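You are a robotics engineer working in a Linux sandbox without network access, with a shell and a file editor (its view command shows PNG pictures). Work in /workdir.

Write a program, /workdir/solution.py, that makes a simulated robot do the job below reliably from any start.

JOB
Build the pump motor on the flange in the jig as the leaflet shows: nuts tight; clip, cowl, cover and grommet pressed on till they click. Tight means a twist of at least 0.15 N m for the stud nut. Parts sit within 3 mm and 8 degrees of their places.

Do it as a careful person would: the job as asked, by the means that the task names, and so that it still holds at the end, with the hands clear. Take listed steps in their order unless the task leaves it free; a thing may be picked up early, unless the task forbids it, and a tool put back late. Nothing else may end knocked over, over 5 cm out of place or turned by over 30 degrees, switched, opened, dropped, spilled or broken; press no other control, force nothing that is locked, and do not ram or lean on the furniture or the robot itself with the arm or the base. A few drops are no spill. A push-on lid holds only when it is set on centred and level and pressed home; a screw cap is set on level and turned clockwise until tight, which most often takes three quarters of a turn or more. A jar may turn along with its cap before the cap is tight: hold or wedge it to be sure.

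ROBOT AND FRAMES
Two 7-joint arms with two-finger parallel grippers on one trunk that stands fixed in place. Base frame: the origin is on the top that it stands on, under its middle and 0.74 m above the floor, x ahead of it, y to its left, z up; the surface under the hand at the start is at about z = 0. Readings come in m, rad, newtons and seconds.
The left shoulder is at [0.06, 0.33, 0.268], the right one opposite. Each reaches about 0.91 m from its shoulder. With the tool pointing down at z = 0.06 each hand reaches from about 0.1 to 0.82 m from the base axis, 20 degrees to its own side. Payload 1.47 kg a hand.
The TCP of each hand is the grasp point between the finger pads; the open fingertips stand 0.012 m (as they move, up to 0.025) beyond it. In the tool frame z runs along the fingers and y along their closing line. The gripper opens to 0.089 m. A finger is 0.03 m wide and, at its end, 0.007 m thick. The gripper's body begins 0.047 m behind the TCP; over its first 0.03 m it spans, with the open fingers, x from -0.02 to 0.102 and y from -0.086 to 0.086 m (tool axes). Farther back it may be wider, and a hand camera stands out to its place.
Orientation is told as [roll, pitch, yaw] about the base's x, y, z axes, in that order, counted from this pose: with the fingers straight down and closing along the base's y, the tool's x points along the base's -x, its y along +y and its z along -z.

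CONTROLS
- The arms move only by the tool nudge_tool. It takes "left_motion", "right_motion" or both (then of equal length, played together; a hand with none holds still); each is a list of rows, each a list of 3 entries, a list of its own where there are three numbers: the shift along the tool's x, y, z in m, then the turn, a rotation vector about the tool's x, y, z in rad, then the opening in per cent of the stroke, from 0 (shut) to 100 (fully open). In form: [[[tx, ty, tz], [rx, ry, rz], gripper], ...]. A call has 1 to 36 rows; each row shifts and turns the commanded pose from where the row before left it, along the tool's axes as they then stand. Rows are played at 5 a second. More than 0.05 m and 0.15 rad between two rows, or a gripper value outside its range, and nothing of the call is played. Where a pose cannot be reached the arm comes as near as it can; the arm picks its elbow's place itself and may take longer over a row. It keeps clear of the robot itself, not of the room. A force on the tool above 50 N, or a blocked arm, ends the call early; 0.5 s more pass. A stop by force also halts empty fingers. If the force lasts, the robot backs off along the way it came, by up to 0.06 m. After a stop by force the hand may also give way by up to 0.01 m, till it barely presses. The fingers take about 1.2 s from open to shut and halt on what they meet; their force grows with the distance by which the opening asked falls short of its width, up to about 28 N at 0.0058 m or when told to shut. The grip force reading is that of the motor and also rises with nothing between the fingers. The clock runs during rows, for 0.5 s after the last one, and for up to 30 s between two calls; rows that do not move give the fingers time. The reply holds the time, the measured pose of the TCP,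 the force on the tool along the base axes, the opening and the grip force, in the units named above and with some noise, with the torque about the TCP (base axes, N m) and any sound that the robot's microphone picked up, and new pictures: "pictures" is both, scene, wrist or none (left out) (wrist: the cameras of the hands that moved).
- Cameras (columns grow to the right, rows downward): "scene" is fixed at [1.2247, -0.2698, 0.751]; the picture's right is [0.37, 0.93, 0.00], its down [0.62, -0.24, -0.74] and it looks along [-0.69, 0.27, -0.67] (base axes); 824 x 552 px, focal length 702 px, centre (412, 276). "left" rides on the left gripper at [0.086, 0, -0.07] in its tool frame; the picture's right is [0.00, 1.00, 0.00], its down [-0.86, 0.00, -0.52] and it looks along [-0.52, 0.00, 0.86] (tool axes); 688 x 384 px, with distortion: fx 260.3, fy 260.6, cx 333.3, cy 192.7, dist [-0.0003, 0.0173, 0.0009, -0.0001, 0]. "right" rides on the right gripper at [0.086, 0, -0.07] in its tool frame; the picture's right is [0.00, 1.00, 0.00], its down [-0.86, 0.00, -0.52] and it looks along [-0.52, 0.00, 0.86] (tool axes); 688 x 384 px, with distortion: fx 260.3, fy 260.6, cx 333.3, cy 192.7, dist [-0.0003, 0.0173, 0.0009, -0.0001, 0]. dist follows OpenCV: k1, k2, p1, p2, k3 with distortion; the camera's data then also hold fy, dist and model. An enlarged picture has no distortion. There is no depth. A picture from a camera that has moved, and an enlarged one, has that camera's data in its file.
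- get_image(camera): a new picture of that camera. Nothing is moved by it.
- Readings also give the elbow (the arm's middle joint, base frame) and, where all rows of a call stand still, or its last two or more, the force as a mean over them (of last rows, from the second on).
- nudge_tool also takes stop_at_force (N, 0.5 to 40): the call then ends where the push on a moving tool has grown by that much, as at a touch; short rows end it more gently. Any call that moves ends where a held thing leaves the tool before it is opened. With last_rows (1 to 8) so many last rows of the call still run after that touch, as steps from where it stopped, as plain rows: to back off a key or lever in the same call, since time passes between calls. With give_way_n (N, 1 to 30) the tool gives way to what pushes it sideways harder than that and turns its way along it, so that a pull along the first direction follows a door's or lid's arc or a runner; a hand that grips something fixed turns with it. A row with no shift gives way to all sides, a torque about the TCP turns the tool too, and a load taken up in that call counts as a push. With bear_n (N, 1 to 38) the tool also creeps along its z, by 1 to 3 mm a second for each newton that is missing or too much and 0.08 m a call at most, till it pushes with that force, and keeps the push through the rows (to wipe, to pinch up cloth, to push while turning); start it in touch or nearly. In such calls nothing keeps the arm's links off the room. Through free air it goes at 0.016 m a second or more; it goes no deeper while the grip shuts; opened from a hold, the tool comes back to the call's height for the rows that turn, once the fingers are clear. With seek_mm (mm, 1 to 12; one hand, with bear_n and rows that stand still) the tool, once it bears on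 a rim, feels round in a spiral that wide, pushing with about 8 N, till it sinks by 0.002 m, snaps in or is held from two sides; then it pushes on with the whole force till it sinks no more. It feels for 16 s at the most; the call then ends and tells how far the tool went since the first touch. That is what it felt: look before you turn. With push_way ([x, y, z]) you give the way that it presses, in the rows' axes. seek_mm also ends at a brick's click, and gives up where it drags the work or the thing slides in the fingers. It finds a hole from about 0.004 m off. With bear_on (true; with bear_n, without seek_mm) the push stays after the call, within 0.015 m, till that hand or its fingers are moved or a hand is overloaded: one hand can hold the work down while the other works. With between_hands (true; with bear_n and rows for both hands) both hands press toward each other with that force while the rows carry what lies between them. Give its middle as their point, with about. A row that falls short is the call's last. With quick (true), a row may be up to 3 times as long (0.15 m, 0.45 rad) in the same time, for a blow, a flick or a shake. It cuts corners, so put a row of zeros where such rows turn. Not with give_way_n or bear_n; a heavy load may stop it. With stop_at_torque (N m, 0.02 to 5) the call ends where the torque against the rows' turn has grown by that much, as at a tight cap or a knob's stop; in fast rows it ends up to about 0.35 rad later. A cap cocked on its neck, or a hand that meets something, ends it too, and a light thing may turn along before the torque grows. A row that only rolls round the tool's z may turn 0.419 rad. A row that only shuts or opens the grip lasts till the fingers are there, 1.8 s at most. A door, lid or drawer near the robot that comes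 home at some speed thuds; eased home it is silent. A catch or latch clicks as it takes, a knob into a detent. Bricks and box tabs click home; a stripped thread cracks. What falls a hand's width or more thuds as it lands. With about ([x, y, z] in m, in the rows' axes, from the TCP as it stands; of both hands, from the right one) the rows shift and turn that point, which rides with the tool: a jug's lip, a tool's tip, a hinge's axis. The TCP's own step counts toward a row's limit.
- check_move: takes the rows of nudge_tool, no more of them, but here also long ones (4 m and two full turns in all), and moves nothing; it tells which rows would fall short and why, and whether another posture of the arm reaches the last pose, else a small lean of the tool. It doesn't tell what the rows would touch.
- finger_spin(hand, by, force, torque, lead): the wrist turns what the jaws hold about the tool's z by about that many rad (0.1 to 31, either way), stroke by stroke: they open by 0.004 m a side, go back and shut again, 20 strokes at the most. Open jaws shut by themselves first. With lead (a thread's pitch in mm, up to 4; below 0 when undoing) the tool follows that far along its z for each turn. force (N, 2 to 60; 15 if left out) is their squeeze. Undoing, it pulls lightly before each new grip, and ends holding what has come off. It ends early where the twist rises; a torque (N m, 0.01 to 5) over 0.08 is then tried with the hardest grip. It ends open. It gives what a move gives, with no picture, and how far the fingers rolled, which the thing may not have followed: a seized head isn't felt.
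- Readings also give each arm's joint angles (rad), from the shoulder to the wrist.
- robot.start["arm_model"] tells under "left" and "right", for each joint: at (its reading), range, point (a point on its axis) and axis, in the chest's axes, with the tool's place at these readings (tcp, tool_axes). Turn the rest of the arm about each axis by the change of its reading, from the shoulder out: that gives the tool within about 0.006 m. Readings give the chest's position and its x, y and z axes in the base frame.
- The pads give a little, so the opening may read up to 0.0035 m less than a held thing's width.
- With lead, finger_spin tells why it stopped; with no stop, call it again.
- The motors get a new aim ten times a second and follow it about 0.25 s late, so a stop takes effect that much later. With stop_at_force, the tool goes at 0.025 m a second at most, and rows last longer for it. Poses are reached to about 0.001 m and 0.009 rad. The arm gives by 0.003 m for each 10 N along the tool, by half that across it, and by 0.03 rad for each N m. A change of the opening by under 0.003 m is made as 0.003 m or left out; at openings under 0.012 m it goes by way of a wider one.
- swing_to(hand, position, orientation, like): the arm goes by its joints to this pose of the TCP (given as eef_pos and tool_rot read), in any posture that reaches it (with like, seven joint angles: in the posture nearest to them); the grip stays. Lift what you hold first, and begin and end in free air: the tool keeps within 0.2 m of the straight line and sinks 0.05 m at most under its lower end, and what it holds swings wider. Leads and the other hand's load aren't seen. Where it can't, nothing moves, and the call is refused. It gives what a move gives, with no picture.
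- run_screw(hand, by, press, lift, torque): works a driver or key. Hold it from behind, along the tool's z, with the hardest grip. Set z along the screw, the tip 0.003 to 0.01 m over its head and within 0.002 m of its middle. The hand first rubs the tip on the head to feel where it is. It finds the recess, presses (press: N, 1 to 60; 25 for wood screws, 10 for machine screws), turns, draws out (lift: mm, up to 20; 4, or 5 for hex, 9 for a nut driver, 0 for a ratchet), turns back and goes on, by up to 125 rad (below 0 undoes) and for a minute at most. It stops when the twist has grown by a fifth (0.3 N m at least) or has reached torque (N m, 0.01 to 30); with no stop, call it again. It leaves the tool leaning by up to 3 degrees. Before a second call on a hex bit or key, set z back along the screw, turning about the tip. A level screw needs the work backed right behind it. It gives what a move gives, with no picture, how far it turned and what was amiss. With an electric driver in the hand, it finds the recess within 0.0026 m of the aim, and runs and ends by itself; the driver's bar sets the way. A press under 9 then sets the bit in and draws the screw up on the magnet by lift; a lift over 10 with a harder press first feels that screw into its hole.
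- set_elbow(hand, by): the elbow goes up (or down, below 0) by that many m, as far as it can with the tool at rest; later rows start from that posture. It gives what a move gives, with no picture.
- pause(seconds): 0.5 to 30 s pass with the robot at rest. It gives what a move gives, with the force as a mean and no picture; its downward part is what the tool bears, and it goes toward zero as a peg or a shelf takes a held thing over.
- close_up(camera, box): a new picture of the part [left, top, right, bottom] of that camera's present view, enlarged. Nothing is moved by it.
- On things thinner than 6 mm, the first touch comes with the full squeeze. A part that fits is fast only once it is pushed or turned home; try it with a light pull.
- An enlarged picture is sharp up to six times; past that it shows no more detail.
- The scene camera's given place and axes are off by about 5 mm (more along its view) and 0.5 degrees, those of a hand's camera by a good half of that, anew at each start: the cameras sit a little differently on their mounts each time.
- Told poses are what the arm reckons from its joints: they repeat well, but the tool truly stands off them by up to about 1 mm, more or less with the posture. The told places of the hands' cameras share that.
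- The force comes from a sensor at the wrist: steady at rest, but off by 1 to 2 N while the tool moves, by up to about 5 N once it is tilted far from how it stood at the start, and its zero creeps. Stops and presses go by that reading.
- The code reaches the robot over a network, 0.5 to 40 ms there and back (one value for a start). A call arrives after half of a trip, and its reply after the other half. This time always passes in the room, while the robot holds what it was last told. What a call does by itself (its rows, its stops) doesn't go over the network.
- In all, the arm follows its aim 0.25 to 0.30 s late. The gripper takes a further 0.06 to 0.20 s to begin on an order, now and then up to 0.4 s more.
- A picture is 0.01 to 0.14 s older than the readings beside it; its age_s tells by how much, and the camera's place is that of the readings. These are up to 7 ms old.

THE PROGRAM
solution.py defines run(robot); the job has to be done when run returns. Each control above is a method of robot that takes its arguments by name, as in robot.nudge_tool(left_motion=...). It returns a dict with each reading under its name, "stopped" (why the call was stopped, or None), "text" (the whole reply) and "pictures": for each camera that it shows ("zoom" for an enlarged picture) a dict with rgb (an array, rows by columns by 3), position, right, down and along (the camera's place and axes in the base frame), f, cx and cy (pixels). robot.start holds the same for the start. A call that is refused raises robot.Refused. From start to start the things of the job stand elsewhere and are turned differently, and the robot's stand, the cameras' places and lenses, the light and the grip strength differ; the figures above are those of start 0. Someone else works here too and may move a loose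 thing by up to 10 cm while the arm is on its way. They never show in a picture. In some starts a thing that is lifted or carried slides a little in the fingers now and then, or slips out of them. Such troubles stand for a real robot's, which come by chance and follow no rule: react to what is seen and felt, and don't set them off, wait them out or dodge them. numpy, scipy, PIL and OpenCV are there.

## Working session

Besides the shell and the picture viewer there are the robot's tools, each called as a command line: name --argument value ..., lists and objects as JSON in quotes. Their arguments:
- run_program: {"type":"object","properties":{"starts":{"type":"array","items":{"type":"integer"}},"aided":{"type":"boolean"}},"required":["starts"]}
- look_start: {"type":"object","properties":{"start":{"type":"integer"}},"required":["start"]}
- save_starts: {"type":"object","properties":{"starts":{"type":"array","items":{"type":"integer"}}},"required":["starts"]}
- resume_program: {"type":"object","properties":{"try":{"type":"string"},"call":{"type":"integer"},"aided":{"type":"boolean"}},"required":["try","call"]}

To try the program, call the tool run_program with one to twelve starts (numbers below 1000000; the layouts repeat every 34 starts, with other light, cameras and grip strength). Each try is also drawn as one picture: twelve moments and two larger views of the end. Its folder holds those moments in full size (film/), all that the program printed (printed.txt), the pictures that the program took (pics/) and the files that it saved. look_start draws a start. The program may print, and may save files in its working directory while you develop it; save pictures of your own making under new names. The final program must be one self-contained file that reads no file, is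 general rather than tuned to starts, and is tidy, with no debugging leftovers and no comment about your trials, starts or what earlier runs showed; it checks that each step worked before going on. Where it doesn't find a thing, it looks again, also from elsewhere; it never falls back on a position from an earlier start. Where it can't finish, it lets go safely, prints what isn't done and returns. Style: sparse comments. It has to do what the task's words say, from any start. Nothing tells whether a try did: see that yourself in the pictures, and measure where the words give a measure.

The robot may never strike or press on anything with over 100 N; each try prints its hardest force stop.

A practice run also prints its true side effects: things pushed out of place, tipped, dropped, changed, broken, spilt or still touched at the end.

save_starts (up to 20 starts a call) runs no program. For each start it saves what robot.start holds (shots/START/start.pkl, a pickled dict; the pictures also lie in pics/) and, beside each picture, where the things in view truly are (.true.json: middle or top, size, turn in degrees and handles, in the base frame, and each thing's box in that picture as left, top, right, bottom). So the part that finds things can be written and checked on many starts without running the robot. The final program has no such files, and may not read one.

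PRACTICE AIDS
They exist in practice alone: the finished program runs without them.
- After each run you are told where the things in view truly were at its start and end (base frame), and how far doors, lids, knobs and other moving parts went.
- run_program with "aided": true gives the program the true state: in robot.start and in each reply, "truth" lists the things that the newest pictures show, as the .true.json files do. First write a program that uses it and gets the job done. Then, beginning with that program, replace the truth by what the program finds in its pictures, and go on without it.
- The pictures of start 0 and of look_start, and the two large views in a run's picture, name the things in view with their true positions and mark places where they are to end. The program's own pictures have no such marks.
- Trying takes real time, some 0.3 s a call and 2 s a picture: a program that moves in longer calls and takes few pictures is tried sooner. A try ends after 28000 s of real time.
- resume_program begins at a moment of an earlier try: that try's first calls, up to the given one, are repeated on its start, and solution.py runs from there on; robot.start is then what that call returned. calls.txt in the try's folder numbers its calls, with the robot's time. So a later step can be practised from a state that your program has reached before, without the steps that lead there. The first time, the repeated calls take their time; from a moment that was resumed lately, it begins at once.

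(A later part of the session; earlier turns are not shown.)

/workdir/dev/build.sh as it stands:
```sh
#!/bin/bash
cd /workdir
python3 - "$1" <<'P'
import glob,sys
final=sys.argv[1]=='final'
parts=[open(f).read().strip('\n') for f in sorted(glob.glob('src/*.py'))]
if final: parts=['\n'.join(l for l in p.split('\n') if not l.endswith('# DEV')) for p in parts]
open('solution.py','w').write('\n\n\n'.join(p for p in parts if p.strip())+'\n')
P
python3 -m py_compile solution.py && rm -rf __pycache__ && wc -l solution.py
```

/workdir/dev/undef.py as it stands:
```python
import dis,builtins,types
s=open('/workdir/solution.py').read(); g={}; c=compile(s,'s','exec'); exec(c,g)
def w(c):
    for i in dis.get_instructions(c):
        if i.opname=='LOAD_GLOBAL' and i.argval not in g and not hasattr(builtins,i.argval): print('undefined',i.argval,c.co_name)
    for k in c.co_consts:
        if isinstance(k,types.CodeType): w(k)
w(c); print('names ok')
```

```bash
cd /workdir && cat src/80_job.py src/90_run.py
```

```text
# ---------------------------------------------------------------- handling parts

WEIGHTS = {"stator": 6.6, "rotor": 3.3, "shield": 1.4}


class Handler:
    """Takes parts up, keeps an eye on them and sets them down."""

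    def __init__(self, cell):
        self.cell, self.taken = cell, None

    def approach(self, reach, part):
        """Brings the open fingers round the part, looking at it twice on the way."""
        cell, hand = self.cell, reach.hand
        for search, sure in ((0.007, 0.85 * SURE), (0.003, 0.55 * SURE)):
            if not cell.confirm(hand, part, search, sure):
                raise Trouble(f"the {part.name} is not where it was")
            pose = part.pose @ reach.hold
            hand.move(shifted(pose, (part.top + 0.008 - lowest([pose], reach.opening)[0]) * UP))
        hand.move(pose, stop_at_force=8)

    def take(self, reach, part):
        cell, hand, grip = self.cell, reach.hand, reach.grip
        cell.activate(hand, part.place)
        self.withdraw(hand)
        hand.grip(min(reach.opening, hand.asked))
        hand.travel(reach.joints)
        hand.grip(reach.opening)
        try:
            self.approach(reach, part)
            hand.zero()
            hand.grip(grip.shut * MM)
            if not max(grip.width - 4, grip.shut + 0.5) < hand.opening / MM < grip.width + 2.5:
                raise Trouble(f"the fingers missed the {part.name}")
        except Trouble:
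            hand.failed.append(reach.pose)
            cell.forget(part)
            hand.grip(reach.opening)
            raise
        hand.held, hand.hold, hand.width = part, inverse(hand.pose) @ part.pose, hand.opening
        self.taken = replace(reach, pose=hand.pose)
        self.measure(hand, [part.pose], freedom(1, 0.1, 0.01, 2) if part.stands else freedom(1.5, 1, 4, 4))
        self.lift(hand)
        if reach.aside:
            hand.move(above(reach.pose, reach.rise, reach.aside), step=0.015)
        self.regard(hand)
        self.withdraw(hand)

    def lift(self, hand):
        """Lifts the part a little. One that pulls the work along is set straight for a second try, and then left there."""
        part = hand.held
        if part.bottom < 0.004:
            hand.rise(0.012, 0.003)
            return hand.rise(0.008)
        axis = part.pose[:3, 2] * np.sign(part.pose[2, 2])
        straight = centred(part.name, part.middle, turn(np.cross(axis, UP)) @ part.pose[:3, :3]).pose @ inverse(hand.hold)
        for start in [hand.pose, straight][:1 + (axis[2] > 0.85)]:
            hand.play(line(hand.aim, start, 0.003), stop_at_force=12)
            for _ in range(4):
                hand.rise(0.005, 0.003)
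                if -hand.load[2] > WEIGHTS.get(part.name, 0.5) + 2.5:
                    hand.move(start, step=0.003)
                    break
            else:
                return None
        self.let_go(hand, self.taken.opening)
        self.cell.forget(part)
        raise Trouble(f"the {part.name} is stuck")

    def measure(self, hand, poses, leeway):
        """Sees how the part sits in the hand; the first of the poses is left only for a clearly better one."""
        part, things = hand.held, self.cell.standing()
        view, trials = self.cell.look_at(hand, part, 0.008), [Thing(part.name, pose) for pose in poses]
        support, seen = fit(trials[0], [view], leeway, 0.003, things), trials[0]
        if support < 0.62:
            scores = [support] + [fit(trial, [view], leeway, 0.003, things) - 0.08 for trial in trials[1:]]
            support, seen = max(scores), trials[np.argmax(scores)]
        note("held", view, seen, support, things)  # DEV
        say("  held", part.name, round(support, 2), trials.index(seen), (seen.place - part.place) @ hand.pose[:3, :3] / MM, np.degrees(turn_vector(seen.pose[:3, :3] @ part.pose[:3, :3].T) @ hand.pose[:3, :3]))  # DEV
        if support > 0.42:
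            part.pose, hand.hold = seen.pose, inverse(hand.pose) @ seen.pose

    def regard(self, hand):
        """Measures whether the lifted part has slid or swung in the fingers, and objects if it has gone too far."""
        part, pads = hand.held, frame((0, 0, fingertip(hand.width) - 0.004))
        slid = [shifted(part.pose, -slide * UP) for slide in (0, 0.003, 0.006, 0.009, 0.012)]
        swung = [hand.pose @ pads @ frame(axes=turn((0, angle, 0))) @ inverse(pads) @ hand.hold
                 for angle in np.outer((0.1, 0.2, 0.35, 0.5), (1, -1)).ravel()]
        self.measure(hand, slid + swung, freedom(0.35 + 20 * norm(hand.hold[:3, 3] - pads[:3, 3]), 1, 1.2, 1))
        off = inverse(pads) @ hand.hold @ self.taken.hold @ pads
        say("  slide", norm(off[:3, 3]) / MM, "swing", np.degrees(lean_of(self.taken.hold @ hand.hold)))  # DEV
        if norm(off[:3, 3]) > 0.006 or lean_of(self.taken.hold @ hand.hold) > 0.09:
            raise Trouble(f"the {part.name} has shifted in the fingers")

    def let_go(self, hand, opening):
        part, hand.held = hand.held, None
        hand.play([hand.aim] * 2, min(hand.width + RELEASE, opening))
        if opening > hand.asked + 0.003:
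            hand.grip(opening)
        hand.rise(max(part.top + 0.008 - lowest([hand.pose], opening)[0], 0.003), 0.012)

    def withdraw(self, hand):
        """Rises straight up, clear of all that stands near."""
        near = [thing.top for thing in self.cell.standing()
                if norm((thing.middle - hand.pose[:3, 3])[:2]) < min(thing.shape.radius, 0.06) + 0.03]
        bottom = min(lowest([hand.pose], hand.opening)[0], hand.held.bottom if hand.held else 1)
        rise = max([self.cell.clutter, *near]) + 0.018 - bottom
        if rise > 0.003:
            hand.rise(rise, 0.015)

    def set_down(self, hand):
        """Puts the held part on a free spot, as upright as can be, or else back where it was."""
        cell, part = self.cell, hand.held
        reach = rest_option(cell, hand, part, self.taken.grip, inverse(hand.hold)) or self.taken
        say("set down", part.name, reach.pose[:3, 3] / MM, "lean", np.degrees(lean_of(reach.pose @ hand.hold)), "back" if reach is self.taken else "", loud=True)  # DEV
        hand.travel(reach.joints)
        hand.move(shifted(reach.pose, 0.022 * UP), step=0.02)
        if hand.touch(reach.pose, 4, 0.003) and hand.pose[2, 3] > reach.pose[2, 3] + 0.002:
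            hand.press(7, reach.pose[2, 3] + 0.001)
            hand.ease()
        self.let_go(hand, reach.opening)
        if lean_of(part.pose) < 0.5 and part.bottom < 0.005:
            part.pose = level(*part.place[:2], 0, yaw_of(part.pose))
        else:
            cell.forget(part)
        self.withdraw(hand)

    def shift(self, part):
        """Stands a part where a hand can take it to the jig, or else takes a neighbour out of its way."""
        cell = self.cell
        others = [other for other in cell.loose if other is not part and other.name in GRIPS]
        for each in [part, *sorted((other for other in others if other.distance(part.middle[None])[0] < 0.07),
                                   key=lambda other: norm(other.middle - part.middle))]:
            if reach := shift_option(cell, each):
                say("shift", each.name, reach.hand.side, "tilt", np.degrees(np.pi - lean_of(reach.pose)), reach.grip.width, reach.grip.tip, loud=True)  # DEV
                self.take(reach, each)
                return self.set_down(reach.hand)
        cell.forget(part)
        cell.forgive()
        raise Trouble(f"no hand can get at the {part.name}")

    def clear_hand(self):
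        """Leaves the working hand empty and in free air."""
        hand = self.cell.active
        hand.ease()
        self.withdraw(hand)
        if hand.held:
            self.set_down(hand)


# ---------------------------------------------------------------- the job

PITCH = 1.0
THREAD = 5.9
TIGHT = 0.25


@dataclass
class Step:
    """seat, entry, snug: the foot's height (mm) when home, where it meets its mate, and where it can no longer go astray.
    drop: how far (mm) it may fall into place. span: the opening (mm) for pressing on it. push, firm: N while held, and after."""
    label: str
    seat: float
    entry: float
    snug: float
    on: str = "jig"
    at: tuple = (0, 0)
    clicks: bool = False
    tight: bool = True
    drop: int = 0
    span: float = 0
    push: float = 12
    firm: float = 42

    @property
    def name(self):
        return self.label.split()[-1]

    @property
    def turns(self):
        """The turns about its own axis that leave the part as it was."""
        return np.arange(0, 6.28, PERIODS[self.name]) if self.name in PERIODS else ALL_ROUND


STEPS = [
    Step("lower bearing", 42, 46, 46.6, drop=3),
    Step("stator", 42, 99.5, 44, span=55, push=5, firm=2),
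    Step("rotor", 12, 102, 40, "stator", firm=30),
    Step("upper bearing", 96, 144, 141.5, "rotor", drop=5, span=12.5),
    Step("spacer", 104, 144, 141.5, "rotor", drop=2, span=12.5, firm=30),
    Step("shield", 96, 144, 103, span=20),
    Step("first nut", 108, 123.5, 121, at=STUDS[0], tight=False, push=5),
    Step("second nut", 108, 123.5, 121, at=STUDS[1], push=5),
    # Tightened alone, the first nut would lever the shield up.
    Step("tightening of the first nut", 108, 123.5, 121, at=STUDS[0], push=5),
    Step("third nut", 108, 123.5, 121, at=STUDS[2], push=5),
    Step("seal", 116, 144, 141.5, "rotor", drop=1, span=12.5),
    Step("fan", 124, 144, 141.5, "rotor", drop=1, span=12.5, firm=30),
    Step("clip", 136.7, 144, 141.5, "rotor", clicks=True),
    Step("cowl", 108, 149, 112, clicks=True),
    Step("connector", 62.2, 90, 87.5, "stator", (12.1, BOX_Y), drop=14, firm=15),
    Step("capacitor", 63.3, 90, 87.5, "stator", (-9.4, BOX_Y), drop=14, firm=15),
    Step("cover", 86, 90, 88.2, "stator", (0, BOX_Y), clicks=True),
    Step("grommet", 106, 111, 109.3, "cover", (0, BOX_Y), clicks=True),
]


class Builder(Handler):
    def __init__(self, cell):
        super().__init__(cell)
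        self.done, self.began, self.tries = [], 0, 0

    def seat(self, step, height=None):
        return self.cell.jig.pose @ level(*np.array([*step.at, step.seat if height is None else height]) * MM)

    def height(self, part):
        return (part.place[2] - self.cell.jig.place[2]) / MM

    def mate(self, step):
        return next(thing for thing in [*self.cell.built, self.cell.jig] if thing.name == step.on)

    def mouth(self, step):
        """Where the part meets its mate, in the mate's frame."""
        mate = self.mate(step)
        return np.array([*(step.at if mate.name in ("jig", "stator") else (0, 0)), step.entry - self.height(mate)]) * MM

    def in_way(self, step, part):
        """Whether the part is on its seat or needs only a push to get there."""
        off = inverse(self.seat(step)) @ part.pose
        straight = lean_of(off) < 0.2 and (part.name not in PERIODS or abs(wrap(yaw_of(off), PERIODS[part.name])) < 0.1)
        highest = np.clip(step.entry - 1, step.snug, step.snug + 3)
        return straight and norm(off[:2, 3]) < 0.0025 and step.seat - 3 < self.height(part) < highest

    # ------------------------------------------------------------ planning

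    def seat_options(self, hand, step, part, holds, opening, drops):
        """Ways to come straight down to these poses in the frame of the seated part."""
        cell = self.cell
        things = cell.everything(part)
        least = max(step.entry * MM, *(thing.top for thing in [cell.jig, *cell.built])) + 0.022 - step.seat * MM
        poses = [self.seat(step) @ hold for hold in holds]
        rises, joints, ease = approaches(hand, poses, opening, least + np.array([0, 0.015, 0.03]))
        options = []
        for i in np.nonzero(np.isfinite(rises))[0]:
            lifted = [shifted(poses[i], drop * MM * UP) for drop in range(drops + 1)]
            frees = clearance(lifted, opening, things)
            drop = np.argmax(frees > 0.0006)
            free = clearance([shifted(lifted[drop], 0.004 * UP)], opening, things, rises[i] - 0.004)[0]
            if min(frees[drop], free) > 0.0006:
                target = self.seat(step, min(step.entry, step.seat + 50) + 6)[:3, 3]
                seen = in_sight(hand, [shifted(poses[i], (step.entry - step.seat + 22) * MM * UP)], target, things)[0]
                merit = min(free, 0.006) / 0.002 + 4 * ease[i] + 2 * seen - 0.4 * drop
                options.append(Reach(hand, holds[i], None, opening, poses[i], rises[i], joints[i], merit))
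        return options

    def place_option(self, hand, step, part, grip, hold):
        holds = [level(yaw=yaw) @ hold for yaw in step.turns]
        options = self.seat_options(hand, step, part, holds, grip.width * MM + RELEASE, step.drop)
        for option in options:
            option.merit -= 0.2 * np.abs(option.joints - hand.joints).max()
        return best(options)

    def plans(self, hand, step, part, grip, tilt):
        """Ways to take the part that also let the same hand put it in."""
        places, period = {}, PERIODS.get(part.name, np.pi / 12)
        for option in pick_options(self.cell, hand, part, grip, upright_holds(grip, tilt)):
            side = round(wrap(heading(option.hold[:2, 1]) + 0.01, period), 2)
            if side not in places:
                places[side] = self.place_option(hand, step, part, grip, option.hold)
            if places[side]:
                option.merit += places[side].merit + 1.5 * (hand is self.cell.active) - 0.1 * np.abs(option.joints - hand.joints).max()
                yield option

    def plan(self, step, part):
        for tilt in TILTS[:4]:
            plans = []
            for hand in self.cell.ready():
                with self.cell.other_parked(hand, part.place):
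                    plans += [plan for grip in GRIPS[part.name] if grip.merit >= 0
                              for plan in self.plans(hand, step, part, grip, tilt)]
            if plans:
                return best(plans)
        return None

    # ------------------------------------------------------------ putting a part in

    def bring(self, reach, hover):
        """Carries the part low to beside the work, and only there lifts it over."""
        hand, over, centre = reach.hand, shifted(reach.pose, reach.rise * UP), self.cell.jig.place * (1, 1, 0)
        climb, sides = over[2, 3] - hand.pose[2, 3], heading(hand.pose[:3, 3] - centre) + np.array([0, 0.6, -0.6, 1.2, -1.2])
        for side, out in grid(sides, (0.14, 0.18)) if climb > 0.03 else []:
            corner = frame(centre + (out * np.cos(side), out * np.sin(side), over[2, 3]), over[:3, :3])
            stop = shifted(corner, -climb * UP)
            joints, good = hand.arm.solve(np.array([stop, *line(stop, corner), *line(corner, over)]), reach.joints)
            smooth = good.all() and hand.arm.slack(joints).min() > 0.25 and np.abs(np.diff(joints, axis=0)).max() < 0.5
            if smooth and hand.room(joints).min() > 0.012:
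                hand.travel(joints[0])
                return hand.move(corner, over, over, hover, step=0.025)
< truncated lines 299-318 >
...else mate.pose
                note("mate", view, trial, support, screens)  # DEV
                say("  mate", mate.name, support, carry(inverse(cell.jig.pose) @ mate.pose, [(0, 0, 0), mouth]).ravel() / MM, np.degrees(yaw_of(inverse(cell.jig.pose) @ mate.pose)))  # DEV
        self.regard(hand)

    def line_up(self, step, height):
        """The part's pose at this height, in line with its mate as that truly stands."""
        mate, pose = self.mate(step), self.seat(step, height)
        off = (carry(mate.pose, self.mouth(step)) - pose[:3, 3]) * (1, 1, 0)
        share = np.clip((height - 50) / (step.entry - 50), 0, 1) if "rotor" in (mate.name, step.name) else 1
        return shifted(pose, off * share) @ level(yaw=yaw_of(inverse(pose) @ mate.pose) if mate.name == "stator" else 0)

    def lower(self, hand, step, spin):
        """Feels for the way in and eases the part down, as far as the fingers have room."""
        cell, part, height = self.cell, hand.held, step.entry
        for attempt in range(9):
            spread, twist = 0.0009 * np.ceil((attempt - 1) / 4), 0.012 * (attempt > 0) * (-1) ** attempt * (part.name in PERIODS)
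            probe = level(spread * np.cos(1.7 * attempt), spread * np.sin(1.7 * attempt), 0, twist) @ spin @ inverse(hand.hold)
            heights = step.seat + np.arange(step.drop + 5)
            poses = [self.line_up(step, each) @ probe for each in heights]
            free = clearance(poses, hand.width + RELEASE, cell.standing()) > 0.0003
            lowest_free = np.argmax(free) if free.any() else step.drop
            hand.move(self.line_up(step, min(height, step.entry) + 3) @ probe, step=0.01)
            if hand.touch(poses[lowest_free], 5) and self.height(part) > heights[lowest_free] + 1:
                hand.press(step.push, poses[lowest_free][2, 3] + 0.0007)
                hand.ease()
                if step.on == "stator" and step.at[1] and self.height(part) > step.entry - 1.8:
                    hand.seek(10)
            height = self.height(part)
            say("  lowered", attempt, carry(inverse(cell.jig.pose), part.place) / MM, "release", heights[lowest_free])  # DEV
            inside = height < step.entry - 2.5
            if height < max(step.snug, heights[lowest_free] + 1.5) or cell.clicked(self.began) or inside and attempt > 1:
                return
            hand.rise(0.003)
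            if not inside:
                self.regard(hand)
        raise Trouble(f"the {part.name} does not go in")

    def insert(self, hand, step):
        """Brings the held part onto its seat, or into the way to it, and lets it go."""
        cell, part = self.cell, hand.held
        reach = self.place_option(hand, replace(step, drop=step.drop + 2), part, self.taken.grip, inverse(hand.hold))
        if not reach:
            raise Trouble(f"the {part.name} cannot be put in as it is held")
        spin = reach.hold @ hand.hold
        say("insert", step.name, "camera", np.degrees(heading((inverse(cell.jig.pose) @ reach.pose)[:2, 0])), "merit", reach.merit)  # DEV
        self.bring(reach, self.line_up(step, step.entry + 22) @ reach.hold)
        self.sight(hand, step)
        try:
            self.lower(hand, step, spin)
            self.let_go(hand, reach.opening)
        except Trouble:
            if part not in cell.lost or not self.in_way(step, part):
                raise
            cell.loose.append(cell.lost.pop())
        part.pose = self.line_up(step, self.height(part))

    # ------------------------------------------------------------ pressing and screwing

    def come_over(self, hand, step, part, opening, tip):
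        """Stands the hand upright over the seat and tells its pose with the fingertips at that height on the seated part."""
        self.withdraw(hand)
        holds = [tool_pose((0, 0, tip + fingertip(opening)), yaw) for yaw in ALL_ROUND]
        options = self.seat_options(hand, step, part, holds, opening, 4)
        for option in options:
            option.merit -= 0.7 * np.abs(option.joints - hand.joints).max()
        reach = best(options)
        if not reach:
            self.cell.activate(hand.other if hand.other.calibrated else hand, part.place)
            raise Trouble(f"the {hand.side} hand cannot get over the {step.name}")
        hand.grip(opening)
        hand.travel(reach.joints)
        return shifted(reach.pose, (self.line_up(step, step.entry) - self.seat(step, step.entry))[:3, 3])

    def press_home(self, hand, step, part):
        """Presses the part down with the fingertips; tells whether it sits at its depth and, if it is to click, has clicked."""
        cell, again, height = self.cell, step in self.done, self.height(part)
        home = self.come_over(hand, step, part, step.span * MM, part.shape.height)
        # A part that stuck on its way may have slid up in the fingers.
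        stuck = height > step.seat + step.drop + 3
        highest = home[2, 3] + (max(height, step.snug if stuck else step.seat) - step.seat + 3.5) * MM
        hand.move(shifted(home, (highest + 0.003 - home[2, 3]) * UP), step=0.02)
        if not hand.touch(shifted(home, -0.008 * UP), 4) or not home[2, 3] - 0.0035 < hand.pose[2, 3] < highest:
            say("  felt", step.name, (hand.pose[2, 3] - home[2, 3]) / MM + step.seat, loud=True)  # DEV
            return False
        touched = hand.pose[2, 3]  # DEV
        if step.clicks and not cell.clicked(self.began):
            for _ in range(1 + again):
                hand.press(step.firm, home[2, 3] - 0.004, steady=True)
        else:
            hand.press(step.firm, home[2, 3] + 0.001, steady=True)
            hand.press(min(hand.load[2] + 8, step.firm), home[2, 3] - 0.004, steady=True)
        over = (hand.pose[2, 3] - home[2, 3]) / MM
        say("  pressed", step.name, (touched - home[2, 3]) / MM + step.seat, "->", over + step.seat, "of", step.seat, "force", hand.load[2], cell.sounds[self.began:], loud=True)  # DEV
        hand.ease()
        part.pose = self.line_up(step, step.seat)
        if step.clicks and not cell.clicked(self.began):
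            return -2.2 < over < (2.2 if again else 0.9) and (again or self.tries > 1)
        return -3.4 < over < 2.2

    def gauge(self, hand, step, part):
        """Sees how high a nut stands on its stud; the height counted from its turns is finer, and is kept if it agrees."""
        view = self.cell.look(hand, self.seat(step, step.seat + 12)[:3, 3], 0.028)
        trials = [Thing("nut", self.seat(step, height)) for height in np.arange(step.seat - 1, step.entry, 2)]
        scores = [fit(trial, [view], freedom(0.4, 2, 0.1, 0.01), 0, self.cell.standing(part)) for trial in trials]
        seen = trials[np.argmax(scores)]
        note("gauge", view, seen, max(scores), self.cell.standing(part))  # DEV
        say("  gauge", max(scores), carry(inverse(self.cell.jig.pose), seen.place) / MM, "was", self.height(part))  # DEV
        if max(scores) > 0.42 and abs(self.height(seen) - self.height(part)) > 1.9:
            part.pose = seen.pose

    def screw(self, hand, step, part):
        """Runs a nut down to just above the shield, or till it is tight; tells whether it got there."""
        home, tight = self.come_over(hand, step, part, 0.033, 0.009), False
        hand.move(shifted(home, 0.024 * UP), step=0.02)
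        if abs(self.height(part) - step.seat - THREAD) < 3:
            part.pose = self.seat(step, step.seat + THREAD)
        for _ in range(8):
            self.gauge(hand, step, part)
            left = self.height(part) - step.seat
            if tight and abs(left) < 2.6 or not step.tight and left < 1:
                return True
            hand.move(tool_pose(home[:3, 3] + max(left, 0) * MM * UP, heading(hand.pose[:2, 0])), stop_at_force=8)
            hand.grip(0)
            if hand.opening < 0.018:
                break
            rolled, tight = hand.spin(31 if step.tight else min(31, 2 * np.pi * (left - 0.7) / PITCH), TIGHT, PITCH)
            part.pose = self.seat(step, step.seat + max(left - PITCH * rolled / (2 * np.pi), 0))
            if hand.opening < 0.025:
                hand.grip(0.033)
        hand.grip(0.033)
        return False

    # ------------------------------------------------------------ working through the leaflet

    def find_again(self, step, part):
        """Looks for a lost part. One lost near its seat is looked for there first, and the hands keep clear of where it may stand."""
        cell, heights = self.cell, np.arange(step.seat, step.entry + 1, 3)
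        hints = [self.seat(step, height) @ level(yaw=yaw) for height in heights for yaw in step.turns[:1 + (part.name in PERIODS)]]
        middle = carry(self.seat(step, heights[:8].mean()), part.shape.extent.mean(0))
        near = part.name == step.name and norm((part.middle - middle)[:2]) < 0.09 and part.bottom > 0.004
        highest = min(step.entry, step.seat + 50) + part.shape.height / MM
        cell.doubts = [Thing(part.name, self.seat(step, 0), Shape().tube(part.size / MM, 0, 0, highest))] * bool(near)
        for _ in range(2):
            if near and cell.examine(part.name, middle, 0.03, hints) or cell.hunt(part.name, part.middle):
                break
        cell.doubts = []

    def choose(self, step):
        """The part to go on with: one that is on the work comes first."""
        cell = self.cell
        while cell.lost:
            self.find_again(step, cell.lost.pop())
        for _ in range(2):
            if parts := [part for part in cell.loose if part.name == step.name]:
                return min(parts, key=lambda part: (not self.in_way(step, part), part.bottom < 0.004, not part.stands,
                                                    norm(part.place - cell.jig.place)))
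            cell.hunt(step.name)
        return next((part for part in cell.loose if part.name == step.name), None)

    def advance(self, step, part):
        """Does what comes next for the part; tells whether the step is done."""
        cell, inside = self.cell, self.in_way(step, part)
        self.tries += inside
        if not inside or self.tries % 3 == 0 and not cell.clicked(self.began):
            reach = part.stands and self.plan(step, part)
            if not reach:
                self.shift(part)
                return False
            say("take", step.name, reach.hand.side, "tilt", np.degrees(np.pi - lean_of(reach.pose)), reach.grip.width, reach.merit, reach.rise)  # DEV
            self.take(reach, part)
            self.insert(reach.hand, step)
            self.tries = 1
        if not (self.screw if step.name == "nut" else self.press_home)(cell.active, step, part):
            cell.forget(part)
            raise Trouble(f"the {step.name} is not home")
        cell.loose.remove(part)
        cell.built.append(part)
        return True

    def do(self, step):
        cell, trouble = self.cell, f"the {step.name} cannot be brought to the jig"
        self.began, self.tries = len(cell.sounds), 0
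        cell.forgive()
        for part in [part for part in cell.built if part.name == step.name and self.in_way(step, part)]:
            cell.built.remove(part)
            cell.loose.append(part)
        for _ in range(20):
            try:
                self.clear_hand()
                part = self.choose(step)
                if not part:
                    trouble = f"the {step.name} is nowhere to be seen"
                    break
                if self.advance(step, part):
                    return
            except (Trouble, cell.robot.Refused, np.linalg.LinAlgError) as error:
                trouble = error
                print(f"Setback at the {step.label}: {trouble}.")
                say("TROUBLE", trouble)  # DEV
        raise Trouble(trouble)

    def secure(self, heard):
        """After the sound of a catch coming undone, presses again on those that are still in reach."""
        for _ in range(3):
            if "pop" in self.cell.sounds[heard:]:
                heard = len(self.cell.sounds)
                for step in {step.at: step for step in self.done if step.clicks}.values():
                    self.do(step)

    def build(self):
        for step in STEPS[len(self.done):]:
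            save_state(self)  # DEV
            heard = len(self.cell.sounds)
            self.do(step)
            self.done.append(step)
            self.secure(heard)

    def leave(self):
        """Lets go of what is held, on whatever is below if there is no better place, and takes the hands away."""
        cell, hand = self.cell, self.cell.active
        for _ in range(2):
            with suppress(Trouble, cell.robot.Refused):
                self.clear_hand()
        with suppress(Trouble, cell.robot.Refused):
            if hand.held:
                hand.touch(shifted(hand.pose, -hand.held.bottom * UP), 4, 0.005)
                self.let_go(hand, hand.width + RELEASE)
            cell.park(hand, cell.jig.place)
def save_state(b):  # DEV
    cell = b.cell; index = len(b.done)  # DEV
    _pickle.dump(dict(index=index, n=_n[0], jig=cell.jig.pose, furniture=(cell.furniture[1].pose, cell.furniture[2].pose), loose=[(t.name, t.pose) for t in cell.loose], built=[(t.name, t.pose) for t in cell.built], scene=vars(cell.scene), hands=[(vars(h.mount), h.camera, h.asked, h.aim) for h in cell.hands], active=cell.active.side, start={k: v for k, v in cell.robot.start.items()}), open("state%02d.pkl" % index, "wb")); say("STATE", index, "call", _n[0], "t", cell.readings["time_s"])  # DEV
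def load_state(robot):  # DEV
    d = _pickle.load(open("/workdir/dev/resume.pkl", "rb")); now = robot.start; robot.start = d["start"]; cell = Cell(robot); cell.readings = now; _n[0] = 0  # DEV
    cell.jig = Thing("jig", d["jig"]); cell.furniture = [*leaflet(d["furniture"][0]), Thing("wall", d["furniture"][1], Shape().box((-1500, 1500), (-8, 45), (0, 520)))]  # DEV
    cell.loose, cell.built = ([Thing(*t) for t in d[k]] for k in ("loose", "built")); vars(cell.scene).update(d["scene"]); _n[0] = d["n"]  # DEV
    for h, (m, h.camera, h.asked, h.aim) in zip(cell.hands, d["hands"]): vars(h.mount).update(m); h.calibrated = True; cell.active = h if h.side == d["active"] else cell.active  # DEV
    b = Builder(cell); b.done = STEPS[:d["index"]]  # DEV
    return b  # DEV
def run(robot):
    resumed = robot.start["time_s"] > 0 and load_state(robot)  # DEV
    builder = Builder(Cell(robot))
    if resumed: builder = resumed; builder.cell.get_to_know = lambda: None  # DEV
    try:
        builder.cell.get_to_know()
        builder.build()
        print("The pump motor is built.")
    except Exception as trouble:
        if not isinstance(trouble, (Trouble, robot.Refused)): raise  # DEV
        left = [step.label for step in STEPS if step not in builder.done] or ["pressing the catches home again"]
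        print(f"Stopped: {trouble}. Not done: {', '.join(left)}.")
    if builder.cell.active:
        builder.leave()
    say("END", builder.cell.readings["time_s"], loud=True)  # DEV
```

```bash
cd /workdir && dev/build.sh final && python3 dev/undef.py; grep -n -E "DEV|open\(|pickle|/workdir" solution.py; cp solution.py dev/solution_v4_final.py; rm -rf dev/src_v4; cp -r src dev/src_v4; md5sum solution.py
```

```text
2422 solution.py
names ok
95ca526c6c347db20902c251407eda6a  solution.py
```

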